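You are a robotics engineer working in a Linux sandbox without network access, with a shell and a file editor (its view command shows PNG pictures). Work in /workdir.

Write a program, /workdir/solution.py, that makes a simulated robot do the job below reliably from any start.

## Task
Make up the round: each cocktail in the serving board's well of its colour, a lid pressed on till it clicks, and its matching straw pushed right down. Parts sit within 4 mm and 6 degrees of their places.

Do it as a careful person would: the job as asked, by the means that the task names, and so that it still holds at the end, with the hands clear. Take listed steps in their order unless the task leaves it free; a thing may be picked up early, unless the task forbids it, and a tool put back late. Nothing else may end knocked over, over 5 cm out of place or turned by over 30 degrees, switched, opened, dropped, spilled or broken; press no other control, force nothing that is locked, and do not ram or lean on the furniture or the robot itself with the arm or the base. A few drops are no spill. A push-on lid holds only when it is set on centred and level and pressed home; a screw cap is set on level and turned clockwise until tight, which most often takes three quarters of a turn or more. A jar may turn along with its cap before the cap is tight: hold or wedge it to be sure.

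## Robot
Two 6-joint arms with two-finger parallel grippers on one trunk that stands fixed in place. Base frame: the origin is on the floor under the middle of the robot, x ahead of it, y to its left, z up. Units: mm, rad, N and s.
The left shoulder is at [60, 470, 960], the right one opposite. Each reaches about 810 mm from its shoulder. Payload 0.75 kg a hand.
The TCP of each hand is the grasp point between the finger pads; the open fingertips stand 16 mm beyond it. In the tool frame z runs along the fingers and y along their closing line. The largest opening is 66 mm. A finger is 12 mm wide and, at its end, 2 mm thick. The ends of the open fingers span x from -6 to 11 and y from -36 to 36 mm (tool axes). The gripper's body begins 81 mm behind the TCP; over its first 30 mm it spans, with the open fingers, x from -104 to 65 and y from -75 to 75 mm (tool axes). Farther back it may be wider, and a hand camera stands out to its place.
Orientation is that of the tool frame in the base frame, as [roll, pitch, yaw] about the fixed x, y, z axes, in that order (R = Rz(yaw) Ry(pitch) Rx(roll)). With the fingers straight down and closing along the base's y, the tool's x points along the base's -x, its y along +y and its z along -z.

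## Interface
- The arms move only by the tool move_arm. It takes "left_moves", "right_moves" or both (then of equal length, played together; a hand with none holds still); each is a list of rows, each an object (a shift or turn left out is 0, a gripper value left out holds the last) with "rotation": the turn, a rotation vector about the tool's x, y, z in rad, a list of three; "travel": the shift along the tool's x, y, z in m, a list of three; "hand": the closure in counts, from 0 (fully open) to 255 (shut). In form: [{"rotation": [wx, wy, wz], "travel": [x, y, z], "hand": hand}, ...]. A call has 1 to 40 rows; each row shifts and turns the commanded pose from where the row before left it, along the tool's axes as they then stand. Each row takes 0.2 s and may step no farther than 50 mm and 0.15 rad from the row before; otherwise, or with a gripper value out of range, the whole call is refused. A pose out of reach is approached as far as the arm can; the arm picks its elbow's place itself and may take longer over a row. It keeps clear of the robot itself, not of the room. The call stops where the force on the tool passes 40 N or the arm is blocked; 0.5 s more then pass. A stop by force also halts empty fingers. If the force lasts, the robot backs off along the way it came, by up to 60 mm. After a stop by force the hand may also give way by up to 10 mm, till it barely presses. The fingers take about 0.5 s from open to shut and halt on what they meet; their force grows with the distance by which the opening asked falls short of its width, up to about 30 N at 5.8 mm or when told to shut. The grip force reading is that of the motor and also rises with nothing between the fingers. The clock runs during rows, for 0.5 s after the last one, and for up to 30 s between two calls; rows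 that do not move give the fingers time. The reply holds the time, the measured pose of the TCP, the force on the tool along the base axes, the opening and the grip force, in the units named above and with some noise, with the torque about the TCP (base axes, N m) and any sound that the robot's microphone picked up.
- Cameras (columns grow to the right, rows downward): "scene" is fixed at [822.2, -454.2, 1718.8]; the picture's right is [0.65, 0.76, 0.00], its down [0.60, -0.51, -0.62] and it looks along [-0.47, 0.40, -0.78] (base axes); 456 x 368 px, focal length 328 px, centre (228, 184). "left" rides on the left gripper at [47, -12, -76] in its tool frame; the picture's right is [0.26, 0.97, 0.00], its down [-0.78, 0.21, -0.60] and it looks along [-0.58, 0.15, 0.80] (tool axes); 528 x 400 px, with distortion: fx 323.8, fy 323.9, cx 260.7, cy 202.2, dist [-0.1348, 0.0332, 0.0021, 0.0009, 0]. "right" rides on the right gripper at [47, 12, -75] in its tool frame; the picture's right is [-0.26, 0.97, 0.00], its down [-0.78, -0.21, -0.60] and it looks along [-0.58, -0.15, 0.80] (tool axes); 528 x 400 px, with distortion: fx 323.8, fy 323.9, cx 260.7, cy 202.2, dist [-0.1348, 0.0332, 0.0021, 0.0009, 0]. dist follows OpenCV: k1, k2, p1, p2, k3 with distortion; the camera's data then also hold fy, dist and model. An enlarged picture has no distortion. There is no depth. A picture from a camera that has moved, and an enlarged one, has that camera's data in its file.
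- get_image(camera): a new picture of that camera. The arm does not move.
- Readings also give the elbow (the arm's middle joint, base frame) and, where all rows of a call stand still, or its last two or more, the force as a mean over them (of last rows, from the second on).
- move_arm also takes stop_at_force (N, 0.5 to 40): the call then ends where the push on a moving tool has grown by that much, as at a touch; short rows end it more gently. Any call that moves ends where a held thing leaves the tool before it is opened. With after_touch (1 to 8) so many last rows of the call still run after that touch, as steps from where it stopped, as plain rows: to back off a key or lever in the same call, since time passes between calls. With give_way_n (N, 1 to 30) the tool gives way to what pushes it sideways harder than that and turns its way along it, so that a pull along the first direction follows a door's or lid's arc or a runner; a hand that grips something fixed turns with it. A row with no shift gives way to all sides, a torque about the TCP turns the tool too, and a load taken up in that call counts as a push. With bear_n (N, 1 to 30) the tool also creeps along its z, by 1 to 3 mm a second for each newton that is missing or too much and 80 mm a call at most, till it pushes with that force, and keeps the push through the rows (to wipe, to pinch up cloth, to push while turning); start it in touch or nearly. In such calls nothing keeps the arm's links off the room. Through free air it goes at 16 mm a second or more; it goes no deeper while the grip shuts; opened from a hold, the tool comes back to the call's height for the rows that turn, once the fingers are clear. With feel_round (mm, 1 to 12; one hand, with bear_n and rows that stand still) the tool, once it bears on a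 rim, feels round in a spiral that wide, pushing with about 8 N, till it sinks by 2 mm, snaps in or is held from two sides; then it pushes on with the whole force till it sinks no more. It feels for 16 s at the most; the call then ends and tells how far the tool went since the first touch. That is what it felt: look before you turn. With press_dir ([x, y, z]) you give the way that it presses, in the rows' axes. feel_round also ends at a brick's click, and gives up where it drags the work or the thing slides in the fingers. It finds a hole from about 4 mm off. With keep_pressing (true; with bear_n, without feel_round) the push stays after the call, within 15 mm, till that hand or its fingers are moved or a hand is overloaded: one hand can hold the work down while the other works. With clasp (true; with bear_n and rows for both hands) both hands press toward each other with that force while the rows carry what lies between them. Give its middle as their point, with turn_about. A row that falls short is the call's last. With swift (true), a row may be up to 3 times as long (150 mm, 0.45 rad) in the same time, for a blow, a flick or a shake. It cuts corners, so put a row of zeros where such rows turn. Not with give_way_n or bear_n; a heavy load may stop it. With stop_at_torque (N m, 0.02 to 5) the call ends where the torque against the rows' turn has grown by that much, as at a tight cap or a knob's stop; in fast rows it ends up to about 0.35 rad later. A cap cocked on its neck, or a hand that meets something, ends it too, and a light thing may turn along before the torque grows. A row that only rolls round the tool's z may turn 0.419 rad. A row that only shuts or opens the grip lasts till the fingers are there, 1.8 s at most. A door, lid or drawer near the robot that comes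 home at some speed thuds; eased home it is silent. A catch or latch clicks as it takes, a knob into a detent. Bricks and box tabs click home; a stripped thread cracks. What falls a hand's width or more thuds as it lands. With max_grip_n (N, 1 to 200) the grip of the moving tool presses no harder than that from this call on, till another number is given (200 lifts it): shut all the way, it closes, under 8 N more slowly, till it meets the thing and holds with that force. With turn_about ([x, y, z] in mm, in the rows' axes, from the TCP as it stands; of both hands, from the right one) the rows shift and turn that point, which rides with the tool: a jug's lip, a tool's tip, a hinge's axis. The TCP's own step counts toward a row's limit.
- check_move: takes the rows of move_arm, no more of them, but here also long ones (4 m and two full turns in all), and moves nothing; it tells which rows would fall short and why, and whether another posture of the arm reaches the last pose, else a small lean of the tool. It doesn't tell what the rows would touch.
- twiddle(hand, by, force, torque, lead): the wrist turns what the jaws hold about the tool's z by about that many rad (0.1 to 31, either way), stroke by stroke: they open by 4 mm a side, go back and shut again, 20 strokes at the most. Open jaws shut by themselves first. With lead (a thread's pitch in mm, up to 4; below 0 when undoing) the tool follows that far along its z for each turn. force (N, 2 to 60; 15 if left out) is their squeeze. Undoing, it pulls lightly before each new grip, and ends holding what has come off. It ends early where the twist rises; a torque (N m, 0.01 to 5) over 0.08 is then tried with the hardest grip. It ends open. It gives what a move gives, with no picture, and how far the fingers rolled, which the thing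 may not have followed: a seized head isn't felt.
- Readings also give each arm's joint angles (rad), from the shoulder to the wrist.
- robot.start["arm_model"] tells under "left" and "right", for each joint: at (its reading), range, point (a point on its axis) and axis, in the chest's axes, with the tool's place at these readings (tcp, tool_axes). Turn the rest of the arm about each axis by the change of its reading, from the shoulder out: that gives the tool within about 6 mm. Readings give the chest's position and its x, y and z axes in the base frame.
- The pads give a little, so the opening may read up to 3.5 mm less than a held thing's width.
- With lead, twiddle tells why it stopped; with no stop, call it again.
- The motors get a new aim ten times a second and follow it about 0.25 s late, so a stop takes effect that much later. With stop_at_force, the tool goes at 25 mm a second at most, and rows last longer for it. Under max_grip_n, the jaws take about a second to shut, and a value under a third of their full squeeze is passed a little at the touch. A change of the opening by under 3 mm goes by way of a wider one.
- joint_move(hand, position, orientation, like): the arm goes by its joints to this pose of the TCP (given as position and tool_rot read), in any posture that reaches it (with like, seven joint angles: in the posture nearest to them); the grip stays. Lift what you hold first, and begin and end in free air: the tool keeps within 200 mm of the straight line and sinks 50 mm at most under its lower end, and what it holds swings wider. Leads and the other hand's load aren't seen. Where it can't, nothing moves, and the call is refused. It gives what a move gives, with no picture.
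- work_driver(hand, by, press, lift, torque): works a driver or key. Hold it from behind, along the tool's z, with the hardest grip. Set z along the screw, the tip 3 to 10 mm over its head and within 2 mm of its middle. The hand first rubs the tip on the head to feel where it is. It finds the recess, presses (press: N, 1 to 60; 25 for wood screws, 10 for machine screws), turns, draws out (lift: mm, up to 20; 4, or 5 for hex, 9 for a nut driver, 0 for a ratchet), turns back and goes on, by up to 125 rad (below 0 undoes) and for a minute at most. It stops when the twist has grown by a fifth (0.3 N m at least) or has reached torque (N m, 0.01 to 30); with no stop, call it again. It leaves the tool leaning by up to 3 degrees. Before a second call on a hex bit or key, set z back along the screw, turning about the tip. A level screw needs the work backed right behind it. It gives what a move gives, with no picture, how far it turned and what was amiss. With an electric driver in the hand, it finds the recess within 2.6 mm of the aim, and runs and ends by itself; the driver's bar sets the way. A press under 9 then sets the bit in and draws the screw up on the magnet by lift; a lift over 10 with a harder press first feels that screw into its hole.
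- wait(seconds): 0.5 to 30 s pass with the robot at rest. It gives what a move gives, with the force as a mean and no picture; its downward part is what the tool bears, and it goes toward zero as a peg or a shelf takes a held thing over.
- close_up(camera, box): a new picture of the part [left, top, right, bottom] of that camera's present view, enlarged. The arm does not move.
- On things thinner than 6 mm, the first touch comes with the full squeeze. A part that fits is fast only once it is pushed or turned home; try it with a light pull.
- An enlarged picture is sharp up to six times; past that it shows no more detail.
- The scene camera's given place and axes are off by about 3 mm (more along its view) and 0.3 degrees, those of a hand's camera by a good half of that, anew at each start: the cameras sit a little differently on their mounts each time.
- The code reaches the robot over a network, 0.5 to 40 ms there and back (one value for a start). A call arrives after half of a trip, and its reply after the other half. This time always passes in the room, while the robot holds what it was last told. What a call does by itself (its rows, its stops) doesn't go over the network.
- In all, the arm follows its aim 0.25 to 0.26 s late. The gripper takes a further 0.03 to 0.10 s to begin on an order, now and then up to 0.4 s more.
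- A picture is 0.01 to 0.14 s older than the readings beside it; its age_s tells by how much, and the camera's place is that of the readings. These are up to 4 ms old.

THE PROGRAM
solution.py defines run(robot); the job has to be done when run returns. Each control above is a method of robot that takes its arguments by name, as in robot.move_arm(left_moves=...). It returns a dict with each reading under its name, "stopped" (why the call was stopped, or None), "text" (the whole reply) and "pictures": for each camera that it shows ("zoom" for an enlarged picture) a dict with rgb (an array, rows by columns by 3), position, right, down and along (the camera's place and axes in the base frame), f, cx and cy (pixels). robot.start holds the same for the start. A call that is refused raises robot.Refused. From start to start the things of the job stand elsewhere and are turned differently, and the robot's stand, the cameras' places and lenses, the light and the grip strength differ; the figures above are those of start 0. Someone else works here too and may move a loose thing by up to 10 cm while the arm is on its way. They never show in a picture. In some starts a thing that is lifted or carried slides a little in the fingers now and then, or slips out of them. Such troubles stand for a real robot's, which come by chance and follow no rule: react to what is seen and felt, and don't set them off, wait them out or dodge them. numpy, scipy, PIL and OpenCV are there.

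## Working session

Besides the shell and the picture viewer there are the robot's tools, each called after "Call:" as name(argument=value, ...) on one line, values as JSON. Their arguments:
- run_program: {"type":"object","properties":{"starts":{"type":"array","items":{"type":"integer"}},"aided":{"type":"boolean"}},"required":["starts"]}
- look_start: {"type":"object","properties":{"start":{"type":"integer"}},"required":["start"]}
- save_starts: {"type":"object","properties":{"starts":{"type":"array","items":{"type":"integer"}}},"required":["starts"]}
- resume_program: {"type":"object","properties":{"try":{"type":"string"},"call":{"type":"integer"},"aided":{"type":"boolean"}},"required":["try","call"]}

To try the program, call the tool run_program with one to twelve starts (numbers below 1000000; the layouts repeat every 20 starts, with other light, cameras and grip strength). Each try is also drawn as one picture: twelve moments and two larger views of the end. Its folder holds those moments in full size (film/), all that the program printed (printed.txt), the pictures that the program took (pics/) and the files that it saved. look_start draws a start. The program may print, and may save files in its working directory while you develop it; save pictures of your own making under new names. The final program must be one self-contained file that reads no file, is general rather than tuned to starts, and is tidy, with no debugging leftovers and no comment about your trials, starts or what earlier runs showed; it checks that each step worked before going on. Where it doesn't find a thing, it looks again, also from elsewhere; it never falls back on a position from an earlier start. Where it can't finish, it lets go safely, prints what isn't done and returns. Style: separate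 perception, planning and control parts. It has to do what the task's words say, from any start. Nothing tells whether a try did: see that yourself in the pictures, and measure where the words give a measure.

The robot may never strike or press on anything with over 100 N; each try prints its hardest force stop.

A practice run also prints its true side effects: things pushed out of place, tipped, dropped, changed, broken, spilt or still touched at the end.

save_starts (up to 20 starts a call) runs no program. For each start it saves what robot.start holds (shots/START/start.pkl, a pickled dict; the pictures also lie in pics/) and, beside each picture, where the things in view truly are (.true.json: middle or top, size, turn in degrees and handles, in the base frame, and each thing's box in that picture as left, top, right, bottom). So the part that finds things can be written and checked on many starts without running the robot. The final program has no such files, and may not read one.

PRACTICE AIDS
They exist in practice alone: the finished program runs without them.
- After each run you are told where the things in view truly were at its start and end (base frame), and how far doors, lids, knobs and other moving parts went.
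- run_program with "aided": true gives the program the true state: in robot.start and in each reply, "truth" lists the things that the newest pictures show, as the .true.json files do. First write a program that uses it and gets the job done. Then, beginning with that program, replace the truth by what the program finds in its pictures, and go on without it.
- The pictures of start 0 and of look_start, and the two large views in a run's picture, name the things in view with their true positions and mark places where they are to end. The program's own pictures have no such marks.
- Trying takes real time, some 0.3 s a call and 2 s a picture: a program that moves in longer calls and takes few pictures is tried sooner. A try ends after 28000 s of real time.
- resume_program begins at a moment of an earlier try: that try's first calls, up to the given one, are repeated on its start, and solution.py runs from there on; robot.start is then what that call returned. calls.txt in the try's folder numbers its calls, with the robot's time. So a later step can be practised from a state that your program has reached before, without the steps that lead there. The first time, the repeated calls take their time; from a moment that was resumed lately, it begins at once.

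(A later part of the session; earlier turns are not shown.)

```bash
cd /workdir; cat src/a_head.py src/b_vision.py src/c_hand.py
```

```text
"""Make up a round of cocktails: cups into their wells, lids pressed on, straws pushed down.

The file has four parts: geometry, perception, planning and control; the job at the end
ties them together. Lengths are in mm, angles in rad, all in the base frame.
"""
import itertools
import math
from collections import Counter
from contextlib import suppress
from dataclasses import dataclass, replace

import cv2
import numpy as np
from scipy.linalg import block_diag
from scipy.spatial.distance import cdist
from scipy.spatial.transform import Rotation

# ======================================================================================
# Geometry
# ======================================================================================

UP = np.array([0.0, 0.0, 1.0])
DEG = math.pi / 180
SIDES = ("left", "right")

TABLE_Z = 850.0
BOARD_SIZE = (344.0, 100.0, 28.0)
WELL_PITCH, WELL_OFFSET, WELL_RADIUS, WELL_FLOOR = 86.1, 11.2, 25.5, 6.0
LABEL_SIZE, LABEL_OFFSET, LABEL_RISE = (64.3, 22.3), -33.8, 0.6
CUP_HEIGHT, CUP_RIM_RADIUS, CUP_FOOT_RADIUS = 78.0, 30.4, 22.5
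DRINK_FLOOR, DRINK_LEVEL, DRINK_RADII = 2.5, 58.5, (21.3, 26.8)
LID_RADIUS, LID_SKIRT, LID_HEIGHT, SPOUT_RADIUS, SPOUT_MOUTH = 34.0, 9.1, 24.3, 9.15, 6.4
STRAW_LENGTH, STRAW_RADIUS = 140.0, 4.0
LID_HOME, STRAW_HOME = 72.3, 4.0  # heights of their feet above the cup's foot
STAND_SIZE, STAND_PITCH, STAND_FLOOR = (144.0, 44.0, 40.0), 34.0, 6.0

FULL_GAP = 66.0
# Corners of the open finger on the tool's +y side, from its back over the tip to its front.
FINGER_CORNERS = ((14.7, 46.1, -14.0), (8.15, 33.4, 17.2), (-1.75, 33.0, 16.0), (-17.45, 37.15, -30.0))
# Cuts across a finger: z, the least and the greatest x, and its thickness.
FINGER_SLICES = ((14, -3, 9, 3), (10, -4, 10, 5), (4, -6, 11, 8), (-3, -8, 13, 11), (-12, -12, 15, 15),
                 (-24, -16, 18, 21), (-39, -20, 21, 26), (-57, -26, 26, 28))


def unit(v):
    v = np.asarray(v, float)
    return v / np.maximum(np.linalg.norm(v, axis=-1, keepdims=True), 1e-12)


def norm(v):
    return float(np.linalg.norm(v))


def rotation(vector):
    return cv2.Rodrigues(np.asarray(vector, float))[0]


def rotation_vector(matrix):
    return Rotation.from_matrix(matrix).as_rotvec()


def turn_between(a, b):
    """The rotation vector of the shortest turn that takes direction a to direction b."""
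    cross = np.cross(unit(a), unit(b))
    return unit(cross) * math.atan2(norm(cross), float(unit(a) @ unit(b)))


def heading(angle):
    return np.array([math.cos(angle), math.sin(angle), 0.0])


def bearing(v):
    return math.atan2(v[1], v[0])


def flat(v):
    return np.asarray(v, float) * [1, 1, 0]


def spots(xs, ys, zs):
    return list(itertools.product(xs, ys, zs))


class Pose:
    """A rigid placement: where a frame's origin is and how its axes lie."""

    def __init__(self, pos, rot=None):
        self.pos = np.array(pos, float)
        self.rot = np.eye(3) if rot is None else np.array(rot, float)

    def __matmul__(self, other):
        return Pose(self.apply(other.pos), self.rot @ other.rot)

    def apply(self, points):
        return np.asarray(points, float) @ self.rot.T + self.pos

    def local(self, points):
        return (np.asarray(points, float) - self.pos) @ self.rot

    def inverse(self):
        return Pose(-self.rot.T @ self.pos, self.rot.T)

    def moved(self, shift=(0, 0, 0), turn=(0, 0, 0), about=None):
        """This pose turned about a point (its own origin by default), then shifted."""
        about = self.pos if about is None else np.asarray(about, float)
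        spin = rotation(turn)
        return Pose(about + spin @ (self.pos - about) + shift, spin @ self.rot)

    def step_to(self, other):
        """The shift and the turn, as six numbers, that take this pose to the other."""
        return np.r_[other.pos - self.pos, rotation_vector(other.rot @ self.rot.T)]

    @property
    def axis(self):
        return self.rot[:, 2]

    @property
    def lean(self):
        return math.acos(min(1.0, max(-1.0, self.rot[2, 2])))

    @property
    def lies(self):
        return self.lean > 45 * DEG

    def toward(self, other, share):
        step = self.step_to(other) * share
        return self.moved(step[:3], step[3:])


def skew(v):
    return np.cross(np.eye(3), v)


def hand_axes(azimuth, tilt):
    """Tool axes whose fingers point down, raised by the tilt toward the azimuth, and close level."""
    return rotation(UP * azimuth) @ rotation([0, math.pi - tilt, 0])


def azimuth_of(tool):
    return bearing(np.cross(tool.rot[:, 1], UP))


def first(option):
    return option[0]


class Linkage:
    """The geometry of an arm: waist, shoulder, elbow, and a wrist that rolls, bends and rolls."""

    AXES = np.eye(3)[[2, 1, 1, 2, 1, 2]]

    def __init__(self, start, side):
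        model = start["arm_model"][side]
        shoulder, elbow, wrist = np.array(model["point"])[[1, 3, 5]]
        chest = Pose(start["chest position"], Rotation.from_matrix(np.transpose(start["chest axes"])).as_matrix())
        self.base = chest @ Pose(shoulder)
        self.upper, self.fore, self.hand = norm(elbow - shoulder), norm(wrist - elbow), norm(model["tcp"] - wrist)
        self.limits = np.delete(model["range"], 2, 0)
        crank = turn_between(UP, elbow - shoulder) @ model["axis"][1] - model["at"][1]
        self.limits[1:3] += [[crank], [-crank]]

    def frames(self, joints):
        """The frame at the far end of each joint's link; the last is the tool's."""
        frames = [self.base]
        for axis, angle, length in zip(self.AXES, joints, (0, self.upper, self.fore, 0, self.hand, 0)):
            turn = rotation(axis * angle)
            frames.append(frames[-1] @ Pose(turn[:, 2] * length, turn))
        return frames[1:]

    def tool(self, joints):
        return self.frames(joints)[-1]

    def jacobian(self, joints):
        frames = self.frames(joints)
        axes = np.array([frame.rot @ axis for frame, axis in zip(frames, self.AXES)])
        pivots = np.array([frame.pos for frame in [self.base] + frames[:-1]])
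        return np.hstack([np.cross(axes, frames[-1].pos - pivots), axes]).T

    def spare_reach(self, pose):
        return self.upper + self.fore - norm(pose.pos - self.hand * pose.axis - self.base.pos)

    def joints(self, pose):
        """The joint angles for a tool pose, with the elbow up and the wrist bent forward."""
        local = self.base.inverse() @ pose
        wrist = local.pos - self.hand * local.axis
        elbow = math.acos(np.clip((wrist @ wrist - self.upper ** 2 - self.fore ** 2)
                                  / (2 * self.upper * self.fore), -1, 1))
        shoulder = (math.atan2(norm(wrist[:2]), wrist[2])
                    - math.atan2(self.fore * math.sin(elbow), self.upper + self.fore * math.cos(elbow)))
        rest = (rotation(UP * bearing(wrist)) @ rotation([0, shoulder + elbow, 0])).T @ local.rot
        return np.array([bearing(wrist), shoulder, elbow, bearing(rest[:, 2]),
                         math.acos(np.clip(rest[2, 2], -1, 1)), math.atan2(rest[2, 1], -rest[2, 0])])

# ======================================================================================
# Perception: pictures, shapes and the fitting of one to the other
# ======================================================================================

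# Lab chroma (a, b) of the four drinks, their labels and straws, and of the wood.
CHROMA = {"purple": (30.0, -36.0), "red": (42.0, 20.0), "yellow": (4.0, 48.0), "teal": (-28.0, -2.0)}
WOOD = (10.0, 24.0)
COLOURS = tuple(CHROMA)


def slack(shift=0.0, rise=None, lean=0.0, spin=None):
    """A pose's covariance from the spreads of its level shift, height, lean and turn about the vertical."""
    rise, spin = shift if rise is None else rise, lean if spin is None else spin
    return np.diag(np.maximum([shift, shift, rise, lean, lean, spin], [1e-3] * 3 + [1e-5] * 3) ** 2)


class Mount:
    """Anything whose pose a fit may adjust. It may ride on another; it turns about its pivot."""

    def __init__(self, pose, pivot=(0, 0, 0)):
        self.carrier = None
        self.seat = pose
        self.pivot = np.array(pivot, float)
        self.looseness = self.doubt = slack()

    @property
    def pose(self):
        return self.placed(self.seat)

    @pose.setter
    def pose(self, pose):
        self.seat = self.carrier.pose.inverse() @ pose if self.carrier else pose

    @property
    def middle(self):
        return self.pose.apply(self.pivot)

    def placed(self, seat):
        return self.carrier.pose @ seat if self.carrier else seat

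    def put(self, pose, carrier, looseness):
        """Gives it a pose, a carrier (or None) to move with from now on, and that pose's covariance."""
        self.carrier = carrier
        self.pose = pose
        self.looseness = self.doubt = looseness

    def learn(self, doubt):
        """Takes over the doubt that a fit has left; some of the looseness always remains."""
        self.doubt = doubt + 0.05 * self.looseness

    def rides_on(self, mount):
        return mount is self or (self.carrier is not None and self.carrier.rides_on(mount))


class View:
    """A picture whose camera rides on a mount (a hand, or the scene camera's bracket)."""

    def __init__(self, picture, mount, read_pose):
        axes = np.column_stack([picture[k] for k in ("right", "down", "along")])
        camera = Pose(picture["position"], Rotation.from_matrix(axes).as_matrix())
        self.mount = mount
        self.offset = read_pose.inverse() @ camera
        self.focal = np.array([picture["f"], picture.get("fy", picture["f"])], float)
        self.centre = np.array([picture["cx"], picture["cy"]], float)
        self.dist = picture.get("dist")
        self.rgb = np.ascontiguousarray(picture["rgb"])
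        self.size = np.array(self.rgb.shape[1::-1], float)
        self.lab = cv2.cvtColor(self.rgb.astype(np.float32) / 255, cv2.COLOR_RGB2LAB)
        self.screen = np.full(self.rgb.shape[:2], np.inf, np.float32)
        self._slopes = {}
        self._tints = {}

    @property
    def camera(self):
        return self.mount.pose @ self.offset

    def project(self, points):
        """Pixels of base-frame points; those behind or far beside the camera land far outside."""
        local = self.camera.local(points)
        plane = local[..., :2] / np.maximum(local[..., 2:], 1e-3)
        wild = (np.abs(plane).max(-1) > 1.6) | (local[..., 2] < 15)
        plane = np.where(wild[..., None], 1.6, plane)
        if self.dist is not None:
            k1, k2, p1, p2, k3 = self.dist
            x, y = plane[..., 0], plane[..., 1]
            r2 = x * x + y * y
            gain = 1 + r2 * (k1 + r2 * (k2 + r2 * k3))
            plane = np.stack([x * gain + 2 * p1 * x * y + p2 * (r2 + 2 * x * x),
                              y * gain + p1 * (r2 + 2 * y * y) + 2 * p2 * x * y], -1)
        return np.where(wild[..., None], -1e4, plane * self.focal + self.centre)

    def shows(self, pixels, margin=2.0):
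        return np.all((pixels > margin) & (pixels < self.size - margin), -1)

    def cover(self, balls):
        """Notes how far away balls (x, y, z, radius) of the arms are, where they are in the picture."""
        balls = balls[np.argsort(-self.camera.local(balls[:, :3])[:, 2])]
        local, depth = self.camera.local(balls[:, :3]), np.full_like(self.screen, np.inf)
        turn = np.linspace(0, 2 * math.pi, 16, endpoint=False)[:, None]
        for ball, centre in zip(balls, local):
            if centre[2] > 15 and norm(centre) > 1.2 * ball[3]:
                across = unit(np.cross(centre, [0, 1, 0]))
                circle = np.cos(turn) * across + np.sin(turn) * np.cross(unit(centre), across)
                outline = self.project(self.camera.apply(centre + ball[3] * circle))
                outline = outline[outline[:, 0] > -1e4]
                if len(outline) > 2:
                    cv2.fillConvexPoly(depth, outline.round().astype(np.int32), centre[2] - ball[3])
        self.screen = np.minimum(self.screen, depth)

    def screened(self, points):
        """Which points are hidden behind an arm."""
        column, row = np.clip(self.project(points), 0, self.size - 1).astype(int).reshape(-1, 2).T
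        return self.camera.local(points)[..., 2].ravel() > self.screen[row, column]

    def scale(self, point):
        """Pixels per millimetre at a point."""
        return self.focal[0] / np.maximum(self.camera.local(point)[..., 2], 15.0)

    def sample(self, image, pixels):
        """Bilinear samples of an image of this view, for pixels of shape (n, m, 2)."""
        return cv2.remap(image, (pixels - 0.5).astype(np.float32), None, cv2.INTER_LINEAR,
                         borderMode=cv2.BORDER_CONSTANT)

    def at(self, image, points):
        """Samples of an image of this view at base-frame points."""
        return self.sample(image, self.project(points)[None])[0]

    def slopes(self, blur):
        """The picture's Lab gradients across and down, as the height of a sharp step."""
        if blur not in self._slopes:
            soft = cv2.GaussianBlur(self.lab, (0, 0), blur)
            gain = 2.5 * math.hypot(blur, 0.9) / 8
            self._slopes[blur] = [cv2.Sobel(soft, -1, *d, scale=gain) for d in ((1, 0), (0, 1))]
        return self._slopes[blur]

    def tint(self, colour):
        """How surely each pixel has one of the drinks' colours, or that of wood: 0 to 1."""
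        if colour not in self._tints:
            soft = cv2.GaussianBlur(self.lab, (0, 0), 0.7)
            light, chroma = soft[..., 0], soft[..., 1] + 1j * soft[..., 2]
            wanted = complex(*CHROMA.get(colour, WOOD))
            off = np.abs(np.angle(chroma / wanted)) / DEG
            vivid = np.abs(chroma) / (light + 16)
            wide, least = {"purple": (24, 0.30), "red": (24, 0.30), "teal": (45, 0.13),
                           "yellow": (12, 0.33), "wood": (16, 0.24)}[colour]
            sure = np.clip((wide - off) / 6 + 0.5, 0, 1) * np.clip((vivid / least - 1) * 3 + 0.5, 0, 1)
            self._tints[colour] = (sure * (light > 7)).astype(np.float32)
        return self._tints[colour]


class Edges:
    """Sample points along a shape's edges.

    contrast: the change of Lab colour expected on crossing toward `inward` (zeros: any change);
    band: half the width of a line that has an edge on either side (0: a single edge).
    """

    FIELDS = ("points", "along", "inward", "contrast", "band")

    def __init__(self, points, along, inward, contrast=(0, 0, 0), band=0.0):
        self.points = np.asarray(points, float)
        self.along, self.inward, self.contrast = (
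            np.broadcast_to(np.asarray(v, float), self.points.shape) for v in (along, inward, contrast))
        self.band = np.broadcast_to(np.asarray(band, float), len(self.points))

    def __len__(self):
        return len(self.points)

    def pick(self, keep):
        return Edges(*(getattr(self, f)[keep] for f in self.FIELDS))

    def placed(self, pose):
        return Edges(pose.apply(self.points), self.along @ pose.rot.T, self.inward @ pose.rot.T,
< truncated lines 367-634 >
...w.project(self.edges.points + 0.05 * self.edges.along) - self.pixels)
        normal = self.tangent[:, ::-1] * [1, -1]
        inward = view.project(self.edges.points + 0.05 * self.edges.inward) - self.pixels
        self.normal = normal * np.where((normal * inward).sum(1) < 0, -1, 1)[:, None]
        self.scale = view.scale(self.edges.points)
        self.band = self.edges.band * self.scale

    def strength(self, pixels, blur):
        """How strong an edge of the expected kind there is at pixels (samples, tries, 2)."""
        across, down = self.view.slopes(blur)
        known = self.edges.contrast.any(1)[:, None]

        def step(at):
            gx, gy = self.view.sample(across, at), self.view.sample(down, at)
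            change = gx * self.normal[:, None, :1] + gy * self.normal[:, None, 1:]
            along = gx * self.tangent[:, None, :1] + gy * self.tangent[:, None, 1:]
            weights = np.array([1.0, 0.6, 0.6])
            height = np.where(known, (change * self.edges.contrast[:, None]).sum(-1),
                              np.linalg.norm(change * weights, axis=-1))
            return np.maximum(height - 0.6 * np.linalg.norm(along * weights, axis=-1), 0)

        if not self.band.any():
            return step(pixels)
        apart = np.where(self.band > 0, np.maximum(self.band, 1.1 * blur + 0.3), 0)
        apart = (self.normal * apart[:, None])[:, None]
        return np.sqrt(step(pixels - apart) * step(pixels + apart))

    def measure(self, reach):
        """For each sample, how far along its normal the edge lies, and how clear that edge is."""
        blur = 0.8 if reach < 5 else 1.3
        reach = round(2 * reach) / 2
        offsets = np.arange(-reach - 0.5, reach + 0.6, 0.5)
        line = self.pixels[:, None] + offsets[None, :, None] * self.normal[:, None]
        profile = sum(self.strength(line + k * self.tangent[:, None], blur) for k in (-1.2, 0, 1.2)) / 3
        before, at, after = profile[:, :-2], profile[:, 1:-1], profile[:, 2:]
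        clarity = np.where((at > before) & (at >= after), at ** 2 / (at ** 2 + 3.0 ** 2), 0)
        best = (clarity * at ** 0.3 * np.exp(-0.5 * (offsets[1:-1] / (0.6 * reach)) ** 2)).argmax(1)
        index = np.arange(len(best)), best
        bend = np.minimum(before[index] - 2 * at[index] + after[index], -1e-6)
        between = np.clip(0.5 * (before[index] - after[index]) / bend, -1, 1)
        return offsets[1:-1][best] + 0.5 * between, clarity[index]

    def scan(self, radius):
        """Shifts in the picture within a radius, and how many samples each lays on an edge."""
        stride = 1.0 if radius <= 10 else 1.5 if radius <= 24 else 3.0
        line = np.arange(-(radius // stride), radius // stride + 1) * stride
        shifts = np.stack(np.meshgrid(line, line), -1).reshape(-1, 2)
        shifts = shifts[np.linalg.norm(shifts, axis=1) <= radius]
        strength = self.strength(self.pixels[:, None] + shifts[None], 1.3 if stride < 2 else 2.0)
        nearness = 1 - 0.15 * (np.linalg.norm(shifts, axis=1) / radius) ** 2
        return shifts, (strength / (strength + 5.0)).sum(0) * nearness

    def measure_whole(self, reach):
        """Like measure, but with the outline shifted as one piece."""
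        shifts, score = self.scan(reach)
        clarity = (score.max() - np.median(score)) / max(len(self.edges), 30)
        return self.normal @ shifts[score.argmax()], np.full(len(self.edges), 3 * clarity ** 2)

    def gradient(self, mount):
        """How the samples move along their normals as a mount shifts and turns."""
        sign = int(self.thing.rides_on(mount)) - int(self.view.mount.rides_on(mount))
        if not sign:
            return np.zeros((len(self.edges), 6))
        pull = np.column_stack([((self.view.project(self.edges.points + 0.01 * e) - self.pixels)
                                 * self.normal).sum(1) / 0.01 for e in np.eye(3)])
        return sign * np.hstack([pull, np.cross(self.edges.points - mount.middle, pull)])


class Fit:
    """Adjusts the poses of things and cameras until the things' edges lie on those pictured."""

    def __init__(self, views, things, free, blockers=()):
        self.views, self.things, self.free = list(views), list(things), dict(free)
        self.blockers = self.things + [b for b in blockers if b not in self.things]
        self.start = {mount: mount.seat for mount in self.free}
        self.prior = dict(self.start)
        self.doubt = dict(self.free)

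    def sights(self, views=None, things=None):
        sights = [Sight(view, thing, self.blockers)
                  for view in views or self.views for thing in things or self.things]
        return [s for s in sights if len(s.edges)]

    def undo(self):
        for mount, seat in self.start.items():
            mount.seat = seat

    def keep(self):
        for mount, doubt in self.doubt.items():
            mount.learn(doubt)

    def drift(self, mount):
        """How far the fit has shifted and turned a mount on its carrier."""
        before = mount.placed(self.prior[mount])
        return np.r_[mount.middle - before.apply(mount.pivot), before.step_to(mount.pose)[3:]]

    def refine(self, searches=(), reaches=(2.5, 1.8, 1.2, 0.8, 0.6)):
        """Seeks whole outlines within each of the searches, then single edges within each reach (mm)."""
        for search in searches:
            self.adjust(Sight.measure_whole, search)
        for reach in reaches:
            self.adjust(Sight.measure, reach)
        return self

    def adjust(self, measure, reach):
        """One round of measuring the edges and of robust least squares."""
        mounts = list(self.free)
        stiffness = block_diag(*(np.linalg.inv(self.free[m]) for m in mounts))
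        table = [np.zeros((0, len(stiffness) + 3))]
        for sight in self.sights():
            pixels = float(np.clip(reach * np.median(sight.scale), 2.0, 60.0))
            miss, clarity = measure(sight, pixels)
            weight = clarity / (0.7 ** 2 + (0.25 * sight.scale) ** 2)
            table.append(np.column_stack([*map(sight.gradient, mounts), miss, weight, np.full(len(miss), pixels)]))
        table = np.vstack(table)
        rows, (misses, weights, widths) = table[:, :-3], table[:, -3:].T
        drift = np.concatenate([self.drift(m) for m in mounts])
        step = np.zeros(len(stiffness))
        for share in (1.0, 0.5, 0.3, 0.3):
            trust = weights / (1 + ((misses - rows @ step) / (share * widths)) ** 2) ** 2
            doubt = np.linalg.inv((rows.T * trust) @ rows + stiffness)
            step = doubt @ ((rows.T * trust) @ misses - stiffness @ drift)
        for i, mount in enumerate(mounts):
            own = slice(6 * i, 6 * i + 6)
            mount.pose = mount.pose.moved(step[own][:3], step[own][3:], mount.middle)
            self.doubt[mount] = doubt[own, own]

    def match(self, things=None, views=None):
        """The share of the expected edge samples that the pictures bear out, and their number."""
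        found = [np.zeros(0)]
        for sight in self.sights(views, things):
            miss, clarity = sight.measure(3)
            found.append((np.abs(miss) < 1.0 + 0.2 * np.minimum(sight.scale, 5)) & (clarity > 0.3))
        found = np.concatenate(found)
        return (float(found.mean()) if len(found) else 0.0), len(found)

    def aim(self, view, radius, rolls):
        """Coarse search: swings the view's mount until the things are roughly in place."""
        start, camera, tries = view.mount.pose, view.camera, [(0.0, view.mount.pose)]
        for roll in rolls:
            rolled = view.mount.pose = start.moved(turn=camera.axis * roll, about=camera.pos)
            sights = self.sights([view])
            if sights:
                shifts, scores = zip(*(sight.scan(radius) for sight in sights))
                score = sum(scores) / max(sum(len(sight.edges) for sight in sights), 20)
                across, down = shifts[0][score.argmax()]
                swing = view.camera.rot @ [down, -across, 0] / view.focal[0]
                tries.append((score.max(), rolled.moved(turn=swing, about=camera.pos)))
        view.mount.pose = max(tries, key=lambda t: t[0])[1]
        return self

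def hand_balls(gap):
    """Balls (x, y, z, radius) that fill a hand, in its tool frame."""
    balls = []
    for z, low, high, thick in FINGER_SLICES:
        for x in np.linspace(low + thick / 2, high - thick / 2, 3):
            balls += [(x, side * (gap + thick) / 2, z, 0.6 * thick) for side in (-1, 1)]
    balls += [(0, y, -88, 24) for y in range(-54, 55, 18)]
    balls += [(x, y, -88, 25) for x in (25, 51) for y in (-15, 0, 15)]
    balls += [(x, y, -106, 18) for x in (-35, -65, -93) for y in (-9, 9)]
    balls += [(0, 0, z, 42) for z in (-125, -160, -200)]
    return np.array(balls, float)


def placed_balls(balls, pose):
    return np.column_stack([pose.apply(balls[:, :3]), balls[:, 3]])


class Hand(Mount):
    """Where a hand truly is: its reading, mended by a Kalman filter that the pictures feed.

    The filter's state holds six numbers each for: the joints' offsets, their give under the
    arm's weight, a shift of the base, a shift of the tool, and a rest that holds only nearby.
    """

    LOCAL = slack(1.3, lean=0.3 * DEG)

    def __init__(self, start, side):
        super().__init__(Pose((0, 0, 0)))
        self.side = side
        self.linkage = Linkage(start, side)
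        self.state = np.zeros(30)
        self.covariance = block_diag(
            np.diag(np.square([1.0, 1.0, 1.2, 2.0, 2.5, 2.0]) * DEG ** 2),
            np.diag(np.square([0.01, 0.5, 0.5, 0.7, 0.7, 0.1]) * DEG ** 2),
            slack(8.0, 2.0, 0.2 * DEG, 0.5 * DEG), slack(2.0, lean=0.3 * DEG), self.LOCAL)
        self.read = self.gap = None
        self.note(start)

    def note(self, reply):
        """Takes over the readings of a reply."""
        turn = Rotation.from_euler("xyz", reply[self.side + "_tool_rot"]).as_matrix()
        read = Pose(reply[self.side + "_position"], turn)
        step = (self.read or read).step_to(read)
        kept = math.exp(-norm(step[:3]) / 300 - norm(step[3:]) / 1.5)
        fade = np.r_[np.ones(24), np.full(6, kept)]
        self.state *= fade
        self.covariance *= np.outer(fade, fade)
        self.covariance[24:, 24:] += (1 - kept ** 2) * self.LOCAL
        self.read, self.gap = read, reply[self.side + "_finger_gap"]
        self.update()

    def update(self):
        influence = self.influence(self.read)
        error = influence @ self.state
        self.pose = self.read.moved(error[:3], error[3:])
        self.doubt = influence @ self.covariance @ influence.T + slack(0.25, lean=0.05 * DEG)

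    def influence(self, read):
        """How the state shifts and turns the tool at a reading."""
        jacobian = self.linkage.jacobian(self.linkage.joints(read))
        weight = (jacobian[2] - 100 * np.cross(jacobian[3:].T, read.axis)[:, 2]) / [1, 400, 300, 70, 70, 70]
        base = np.eye(6)
        base[:3, 3:] = -skew(read.pos - self.linkage.base.pos)
        return np.hstack([jacobian, jacobian * weight, base, block_diag(read.rot, read.rot), np.eye(6)])

    def reading_at(self, pose):
        """What the readings will be when the tool truly has this pose."""
        read = pose
        for _ in range(3):
            error = self.influence(read) @ self.state
            read = pose.moved(-error[:3], -error[3:])
        return read

    def learn(self, doubt):
        """Takes over the pose that a fit has given the hand, with the doubt left by that fit."""
        influence, before = self.influence(self.read), self.doubt
        gain = self.covariance @ influence.T @ np.linalg.inv(before)
        self.state += gain @ (self.read.step_to(self.pose) - influence @ self.state)
        self.covariance -= gain @ (before - doubt) @ gain.T
        self.update()

    def arm_balls(self, pose, gap):
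        """Balls that fill the whole arm with its tool at a pose."""
        frames = self.linkage.frames(self.linkage.joints(pose))
        shoulder, elbow, wrist = (frame.pos for frame in frames[:3])
        links = np.vstack([np.linspace(shoulder, elbow, 8), np.linspace(elbow, wrist, 8)])
        return np.vstack([placed_balls(hand_balls(gap), pose), np.column_stack([links, np.full(16, 45.0)])])

    @property
    def balls(self):
        return self.arm_balls(self.pose, self.gap)


class Cameras:
    """Takes the pictures."""

    def __init__(self, robot, hands):
        self.robot, self.hands = robot, hands
        pictures = robot.start["pictures"]
        self.bracket = Mount(Pose((0, 0, 0)), pictures["scene"]["position"])
        self.bracket.doubt, self.bracket.looseness = slack(4.0, lean=0.3 * DEG), slack(1.0, lean=0.05 * DEG)
        self.mending = {side: self.seat_of(pictures[side], hand) for side, hand in hands.items()}
        self.whole = {name: self.view_of(name, picture) for name, picture in pictures.items()}

    @staticmethod
    def seat_of(picture, hand):
        """How a hand's camera sits off its given place, from the fingers that it shows."""
        view = View(picture, Mount(Pose((0, 0, 0))), hand.read)
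        view.mount.pivot = view.offset.pos
        fit = Fit([view], [Fingers(Pose((0, 0, 0)))], {view.mount: slack(1.2, lean=0.15 * DEG)})
        if fit.refine(reaches=(6, 5, 4, 3.3, 2.5, 1.7, 1.1, 0.8)).match()[0] < 0.4:
            fit.undo()
        return view.mount.pose

    def view_of(self, name, picture):
        if name == "scene":
            view = View(picture, self.bracket, Pose((0, 0, 0)))
        else:
            view = View(picture, self.hands[name], self.hands[name].read)
            view.offset = self.mending[name] @ view.offset
        for side, hand in self.hands.items():
            fingers = hand_balls(hand.gap)
            view.cover(placed_balls(fingers[fingers[:, 2] > -65], hand.pose) if side == name else hand.balls)
        return view

    def take(self, name):
        return self.view_of(name, self.robot.get_image(camera=name)["pictures"][name])

    def tile(self, point):
        """An enlarged picture of the scene camera that shows the table all round a point."""
        return self.enlarge("scene", np.array([point[0], point[1], TABLE_Z + 45]), 215)

    def tiles(self):
        """Tiles that cover the working part of the table."""
        return [self.tile((420, y)) for y in (-450, -150, 150, 450)]

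    def enlarge(self, name, centre, radius):
        """A new picture of what lies within a radius of a point, as large as it can be had."""
        whole = self.whole[name]
        half = whole.size / 2 * np.clip(2 * radius * whole.scale(centre) / whole.size[1], 1 / 6, 1)
        middle = np.clip(whole.project(centre), half, whole.size - half)
        box = np.clip([middle - half, middle + half], 0, whole.size).ravel()
        return self.view_of(name, self.robot.close_up(camera=name, box=box.tolist())["pictures"]["zoom"])
```

```bash
cd /workdir; cat src/d_find.py
```

```text
def probes(feature, points, weight):
    """Part of a template: a feature to be read at points of a thing's own frame."""
    return [(feature, np.asarray(point, float), weight / len(points)) for point in points]


def label_spots(x):
    return spots(x + np.array([-27, -9, 9, 27]), LABEL_OFFSET + np.array([-7, 7]), [BOARD_SIZE[2]])


class Finder:
    """Slides templates over top-down maps of some views, to tell where things may stand."""

    CELL = 2.5
    CORNER, SHAPE = np.array([120.0, -760.0]), (264, 608)

    def __init__(self, views):
        self.views = views
        self.cells = self.CORNER + self.CELL * np.moveaxis(np.indices(self.SHAPE), 0, -1)
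        self._grids = {}
        self._layers = {}

    def grids(self, height):
        """For each view, the pixels of the map's cells at a height over the table, and their weights."""
        if height not in self._grids:
            points = np.dstack([self.cells, np.full(self.SHAPE, TABLE_Z + height)])
            self._grids[height] = []
            for view in self.views:
                pixels = view.project(points)
                seen = view.shows(pixels) & ~view.screened(points).reshape(self.SHAPE)
                weight = cv2.erode(seen.astype(np.float32), np.ones((3, 3))) * np.minimum(view.scale(points), 1.5) ** 3
                self._grids[height].append((view, pixels.astype(np.float32), weight.astype(np.float32)))
        return self._grids[height]

    def feature_map(self, feature, view, pixels):
        """A feature is a tint, "drink" (any of their tints), "pit" (a dark spot) or an edge's bearing."""
        if feature == "drink":
            return view.sample(np.max([view.tint(colour) for colour in COLOURS], 0), pixels)
        if feature == "wood" or feature in COLOURS:
            return view.sample(view.tint(feature), pixels)
        light = view.sample(cv2.GaussianBlur(view.lab[..., 0], (0, 0), 0.8), pixels)
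        if feature == "pit":
            around = cv2.GaussianBlur(light, (0, 0), 9 / self.CELL)
            return np.clip(3 * (1 - cv2.GaussianBlur(light, (0, 0), 0.6) / (around + 5)), 0, 1)
        slope = (cv2.Sobel(light, -1, 0, 1) + 1j * cv2.Sobel(light, -1, 1, 0)) * np.exp(-1j * feature * DEG) / 4
        edge = np.maximum(np.abs(slope.real) - np.abs(slope.imag), 0)
        return (edge / (edge + 3)).astype(np.float32)

    def layer(self, feature, height):
        key = feature, round(height)
        if key not in self._layers:
            grids = self.grids(key[1])
            total = sum(weight * self.feature_map(feature, view, pixels) for view, pixels, weight in grids)
            self._layers[key] = total / (sum(weight for _, _, weight in grids) + 1e-6)
        return self._layers[key]

    def peaks(self, template, yaws=(0,), count=4, apart=40, level=0.0):
        """The poses, at a level over the table, at which a template scores best."""
        rows, columns = self.SHAPE
        best, best_yaw = np.full(self.SHAPE, -9, np.float32), np.zeros(self.SHAPE)
        for yaw in yaws:
            score, turn = np.zeros(self.SHAPE, np.float32), rotation(UP * yaw * DEG)
            for feature, point, weight in template:
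                i, j = np.round((turn @ point)[:2] / self.CELL).astype(int)
                score[max(-i, 0):rows - max(i, 0), max(-j, 0):columns - max(j, 0)] += weight * self.layer(
                    feature, level + point[2])[max(i, 0):rows - max(-i, 0), max(j, 0):columns - max(-j, 0)]
            best_yaw[score > best] = yaw
            best = np.maximum(best, score)
        poses = []
        for _ in range(count):
            cell = np.unravel_index(best.argmax(), self.SHAPE)
            poses.append(Pose([*self.cells[cell], TABLE_Z + level], rotation(UP * best_yaw[cell] * DEG)))
            best[np.linalg.norm(self.cells - self.cells[cell], axis=-1) < apart] = -9
        return poses

    def boards(self):
        top = [BOARD_SIZE[2]]
        template = (probes("drink", sum(map(label_spots, Board.SLOTS), []), 1.0)
                    + probes("wood", spots((-165, -86, 0, 86, 165), (-34, 0, 20, 42), top), 1.0)
                    + probes("wood", spots((-150, -50, 50, 150), (-85, 85), top), -0.3))
        return self.peaks(template, range(-180, 180, 3), 2)

    def colour_order(self, board_pose):
        tints = {(colour, x): max(view.at(view.tint(colour), board_pose.apply(label_spots(x))).mean()
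                                  for view in self.views)
                 for colour in COLOURS for x in Board.SLOTS}
        return max(itertools.permutations(COLOURS), key=lambda order: sum(map(tints.get, zip(order, Board.SLOTS))))

    def stands(self):
        top = [STAND_SIZE[2]]
        template = (probes("wood", spots((-66, -34, 0, 34, 66), (-16, 0, 16), top + [STAND_SIZE[2] / 4]), 1.0)
                    + probes("wood", spots((-60, -20, 20, 60), (-36, 36), top) + spots((-86, 86), (-12, 12), top), -0.8)
                    + probes("drink", spots(Stand.SLOTS, [0], (80, 110, 140)), 0.5))
        return self.peaks(template, range(-90, 90, 4), 4, 25)

    def cups(self, colour, level):
        drink = [*ring(10, DRINK_LEVEL, 6).points, *ring(21, DRINK_LEVEL, 12).points, *ring(14, 10, 6).points]
        template = probes(colour, drink, 1.0) + probes(colour, ring(38, DRINK_LEVEL, 16).points, -0.5)
        return self.peaks(template, level=level)

    def lids(self, level):
        template = probes("pit", [UP * (LID_HEIGHT - 3)], 0.35)
        for angle in range(0, 360, 15):
            template += probes(angle % 180, [heading(angle * DEG) * LID_RADIUS + UP * LID_SKIRT], 1 / 24)
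        return self.peaks(template, count=10, apart=30, level=level)

    def lying_straws(self, colour):
        along = np.linspace(-62, 62, 13)
        template = (probes(colour, spots(along, [0], [STRAW_RADIUS]), 1.0)
                    + probes(colour, spots(along[::2], (-11, 11), [STRAW_RADIUS]) + spots((-80, 80), [0], [4]), -0.7))
        lying = Pose([-STRAW_LENGTH / 2, 0, STRAW_RADIUS], rotation([0, math.pi / 2, 0]))
        return [pose @ lying for pose in self.peaks(template, range(-90, 90, 3), 2)]


STANDING = slack(1.5, 0.05, spin=0.5 * DEG)
SEATED = slack(1.0, 0.6, 1.0 * DEG)
LYING = slack(1.5, 0.5, 0.8 * DEG)
HELD = slack(1.5, lean=2.0 * DEG)
# Shares of a thing's edge samples that pictures bear out, and a number of samples that tells little.
CLEAR, SURE, LIKELY, DOUBTFUL, ABSENT = 0.75, 0.6, 0.55, 0.4, 0.22
FEW = 20


class World:
    """What is known of the things. The missing ones have yet to be found, along with what they carry."""

    def __init__(self, cameras):
        self.cameras = cameras
        nowhere = Pose((0, 0, 0))
        self.board, self.stand = Board(nowhere), Stand(nowhere)
        self.cups = {colour: Cup(nowhere, colour) for colour in COLOURS}
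        self.lids = [Lid(nowhere) for _ in COLOURS]
        self.straws = {colour: Straw(nowhere, colour) for colour in COLOURS}
        self.all = [self.board, self.stand, *self.cups.values(), *self.lids, *self.straws.values()]
        self.missing = set(self.all)
        self.handled = set()
        self.refuted = []  # the kinds and places of things that a close look did not find
        self.first_seen = {}  # where each thing stood when it was first found
        self.low, self.high = np.full(3, np.inf), np.full(3, -np.inf)  # corners of the area where things stood

    @property
    def things(self):
        return [thing for thing in self.all if not any(map(thing.rides_on, self.missing))]

    def with_load(self, thing):
        return [other for other in self.all if other.rides_on(thing)]

    def is_held(self, thing):
        return any(map(thing.rides_on, self.cameras.hands.values()))

    def take_up(self, thing, hand):
        thing.put(thing.pose, hand, HELD)
        self.handled.add(thing)

    def lose(self, thing):
        for lost in self.with_load(thing) if thing is self.stand else [thing]:
            lost.put(lost.pose, None, STANDING)
            self.missing.add(lost)

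    def refute(self, thing):
        self.refuted.append((type(thing), thing.pose.pos))
        self.lose(thing)

    # ---------------------------------------------------------------- following what is known

    def fit(self, views):
        """A fit of all that is known to some views, each mount as free as its doubt allows."""
        mounts = [view.mount for view in views] + self.things + [t.carrier for t in self.things if t.carrier]
        return Fit(views, self.things, {mount: mount.doubt for mount in mounts})

    def look(self, views, thing=None, support=None):
        """Brings everything in line with new views; tells whether they bear out a thing and its support."""
        for widening, searches in ((0, (5,)), (15, (16, 6))):
            fit = self.fit(views)
            for sought in filter(None, (thing, support)):
                fit.free[sought] = sought.doubt + (widening + self.is_held(sought)) * sought.looseness
            fit.refine(searches)
            if thing and self.is_held(thing) and fit.match([thing])[0] < CLEAR:
                pivoted = [thing.seat.moved(turn=[0, turn * DEG, 0], about=(0, 0, 0)) for turn in range(-36, 37, 6)]
                self.try_seats(thing, fit, [seat @ Pose(-UP * drop) for seat in pivoted for drop in (0, 8)])
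            if isinstance(thing, Straw) and len(views) > 1 and abs(slide := self.slide(thing, views)) > 5:
                self.try_seats(thing, fit, [thing.seat @ Pose(UP * slide)])
            share, count = fit.match([thing]) if thing else (1.0, FEW)
            if share >= LIKELY and count >= FEW / 2 and not (support and self.belied(support, fit, DOUBTFUL)):
                fit.keep()
                return True
            fit.undo()
        return False

    def try_seats(self, thing, fit, seats):
        """Lets a fit go on from one of the seats that a thing may have slipped to, if that suits better."""
        stay = thing.seat
        options = [(fit.match([thing])[0] + 0.03, stay)]
        for seat in seats:
            thing.seat = seat
            options.append((self.trial(thing, fit.views, (6,)) or 0.0, thing.seat))
        thing.seat = max(options, key=first)[1]
        if thing.seat is not stay:
            fit.prior[thing] = thing.seat
            fit.refine()

    @staticmethod
    def belied(thing, fit, least):
        """Whether a fit's pictures show enough of a thing's place to tell that it is not there."""
        share, count = fit.match([thing])
        return count >= 2 * FEW and share < least

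    def moved_things(self, views):
        """The loose things that the views show to be no longer in their places."""
        fit = self.fit(views)
        return [thing for thing in self.things if thing.carrier is None and self.belied(thing, fit, ABSENT)]

    def slide(self, straw, views):
        """How far a straw lies along its own axis from where it is thought to be."""
        along = np.arange(-90.0, STRAW_LENGTH + 90)
        points, tints = straw.pose.apply(along[:, None] * UP), []
        for view in views:
            seen = view.shows(view.project(points)) & ~view.screened(points)
            for other in self.things:
                if other is not straw:
                    seen &= ~other.hides(points, view.camera.pos, 2.0)
            tints.append(np.where(seen, view.at(view.tint(straw.colour), points), np.nan))
        seen = ~np.isnan(tints)
        votes = np.nansum(np.array(tints) - 0.6, 0) * (seen.sum(0) > 1) / len(views)
        slides = along[:-int(STRAW_LENGTH) + 1]
        scores = np.convolve(votes, np.ones(int(STRAW_LENGTH)), "valid") - 0.03 * np.abs(slides)
        return slides[scores.argmax()] if scores.max() > scores[slides == 0][0] + 1 else 0.0

    def sight_hand(self, view):
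        """Finds where a hand is that may be far off its readings, from the things that it sees."""
        fit = self.fit([view])
        share, count = fit.aim(view, 55, np.arange(-8, 9, 2) * DEG).refine((12, 5)).match()
        if share >= LIKELY and count >= 100:
            fit.keep()
            return True
        fit.undo()
        return False

    def reconcile(self, views):
        """Fits the cameras and the things to one another, and takes the outcome as the frame to work in."""
        fit = self.fit(views)
        for thing in self.things:
            if thing.carrier is None:
                fit.free[thing] = thing.looseness + slack(12.0, 0)
        fit.refine((5,)).keep()
        for mount in [self.cameras.bracket, *self.things]:
            mount.doubt = mount.looseness

    # ---------------------------------------------------------------- finding what is not

    def trial(self, thing, views, searches):
        """Fits a thing and its load to the views; the share that is borne out, or None if they hide it."""
        fit = Fit(views, self.with_load(thing), {thing: 16 * thing.looseness}, self.things).refine(searches)
        return max((share for share, count in (fit.match(), fit.match([thing])) if count >= FEW), default=None)

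    @staticmethod
    def stands_out(thing, views):
        """Whether it is a seated straw, too thin for sure edges, whose colour is plainly there."""
        return isinstance(thing, Straw) and thing.carrier is not None and max(map(thing.likeness, views)) > 0.8

    def is_gone(self, thing, views):
        """Whether those of the views that show a thing's place large enough do not have it there."""
        if self.stands_out(thing, views):
            return False
        seat = thing.seat
        share = self.trial(thing, [view for view in views if view.scale(thing.middle) > 0.65], (6,))
        thing.seat = seat
        return share is not None and share < (DOUBTFUL + LIKELY) / 2

    def is_plausible(self, thing):
        """Whether a thing has room where it is put, and was not sought there in vain."""
        misses = sum(isinstance(thing, kind) and norm(spot - thing.pose.pos) < 15 for kind, spot in self.refuted)
        if misses > 1 and thing.carrier is None:
            return False
        return bool(thing.block) or all(other.distance(thing.pose.apply(thing.balls[:, :3])).min() > 1.5
                                        for other in self.things if not thing.rides_on(other))

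    def on_board(self, poses):
        return [pose for pose in poses if self.board.distance([pose.pos - 5 * UP])[0] < 0]

    def candidates(self, thing, finder):
        """The poses, carriers and loosenesses with which a missing thing might turn up."""
        known = self.things
        if thing is self.board:
            poses, seats = finder.boards(), []
            if len(self.with_load(thing)) == 1:
                thing.arrange(finder.colour_order(poses[0]))
        elif thing is self.stand:
            poses, seats = [min(pose, pose.moved(turn=UP * math.pi), key=lambda p: norm(p.step_to(thing.pose)[3:]))
                            for pose in finder.stands()], []
        elif isinstance(thing, Cup):
            poses = finder.cups(thing.colour, 0) + self.on_board(finder.cups(thing.colour, BOARD_SIZE[2]))
            seats = [(self.board, self.board.well(colour)) for colour in COLOURS]
        elif isinstance(thing, Lid):
            poses = finder.lids(0) + self.on_board(finder.lids(BOARD_SIZE[2]))
            seats = [(cup, UP * (LID_HOME + 2)) for cup in self.cups.values()]
        else:
            poses = finder.lying_straws(thing.colour) if thing in self.handled else []
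            slots = Stand.SLOTS if self.handled & set(self.straws.values()) else (np.arange(6) - 2.5) * STAND_PITCH
            seats = [(self.stand, (x, 0, STAND_FLOOR)) for x in slots]
            seats += [(lid, UP * (STRAW_HOME - LID_HOME)) for lid in self.lids if lid.carrier]
        return ([(carrier.pose @ Pose(spot), carrier, SEATED) for carrier, spot in seats if carrier in known]
                + [(pose, None, LYING if pose.lies else STANDING) for pose in poses])

    def rating(self, thing, views):
        """Fits a missing thing where it is put; how well the views bear it out there, or 0 if they do not."""
        plain = self.stands_out(thing, views)
        share = self.trial(thing, views, (10, 4)) or 0.0
        likeness = max(map(thing.likeness, views))
        if share >= (DOUBTFUL if plain else SURE) and likeness > 0.15 and self.is_plausible(thing):
            return share + likeness + plain
        return 0.0

    def seek(self, thing, finder):
        """Tries a missing thing wherever it might be; a seat on another thing goes before the table."""
        last_seen, finds = thing.pose, []
        for pose, carrier, looseness in self.candidates(thing, finder):
            thing.put(pose, carrier, looseness)
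            if rating := self.rating(thing, finder.views):
                finds.append(((carrier is not None, rating), thing.pose, carrier, looseness))
        if finds:
            thing.put(*max(finds, key=first)[1:])
            self.missing.remove(thing)
        else:
            thing.put(last_seen, None, STANDING)

    def centre_stand(self):
        """Puts a full stand right under its straws, which tell its place along the row better than its ends."""
        if all(straw.carrier is self.stand for straw in self.straws.values()):
            shift = Pose([np.mean([straw.seat.pos[0] for straw in self.straws.values()]), 0, 0])
            self.stand.pose = self.stand.pose @ shift
            for straw in self.straws.values():
                straw.seat = shift.inverse() @ straw.seat

    def survey(self, views):
        """Tests the known things in views of the table, and seeks the missing ones there."""
        finder = Finder(views)
        for thing in itertools.filterfalse(self.is_held, self.all):
            if thing in self.things and self.is_gone(thing, views):
                self.lose(thing)
            if thing in self.missing:
                self.seek(thing, finder)
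            if thing in self.things:
                self.first_seen.setdefault(thing, thing.pose.pos)
                self.low, self.high = np.minimum(self.low, thing.pose.pos), np.maximum(self.high, thing.pose.pos)
        self.centre_stand()
```

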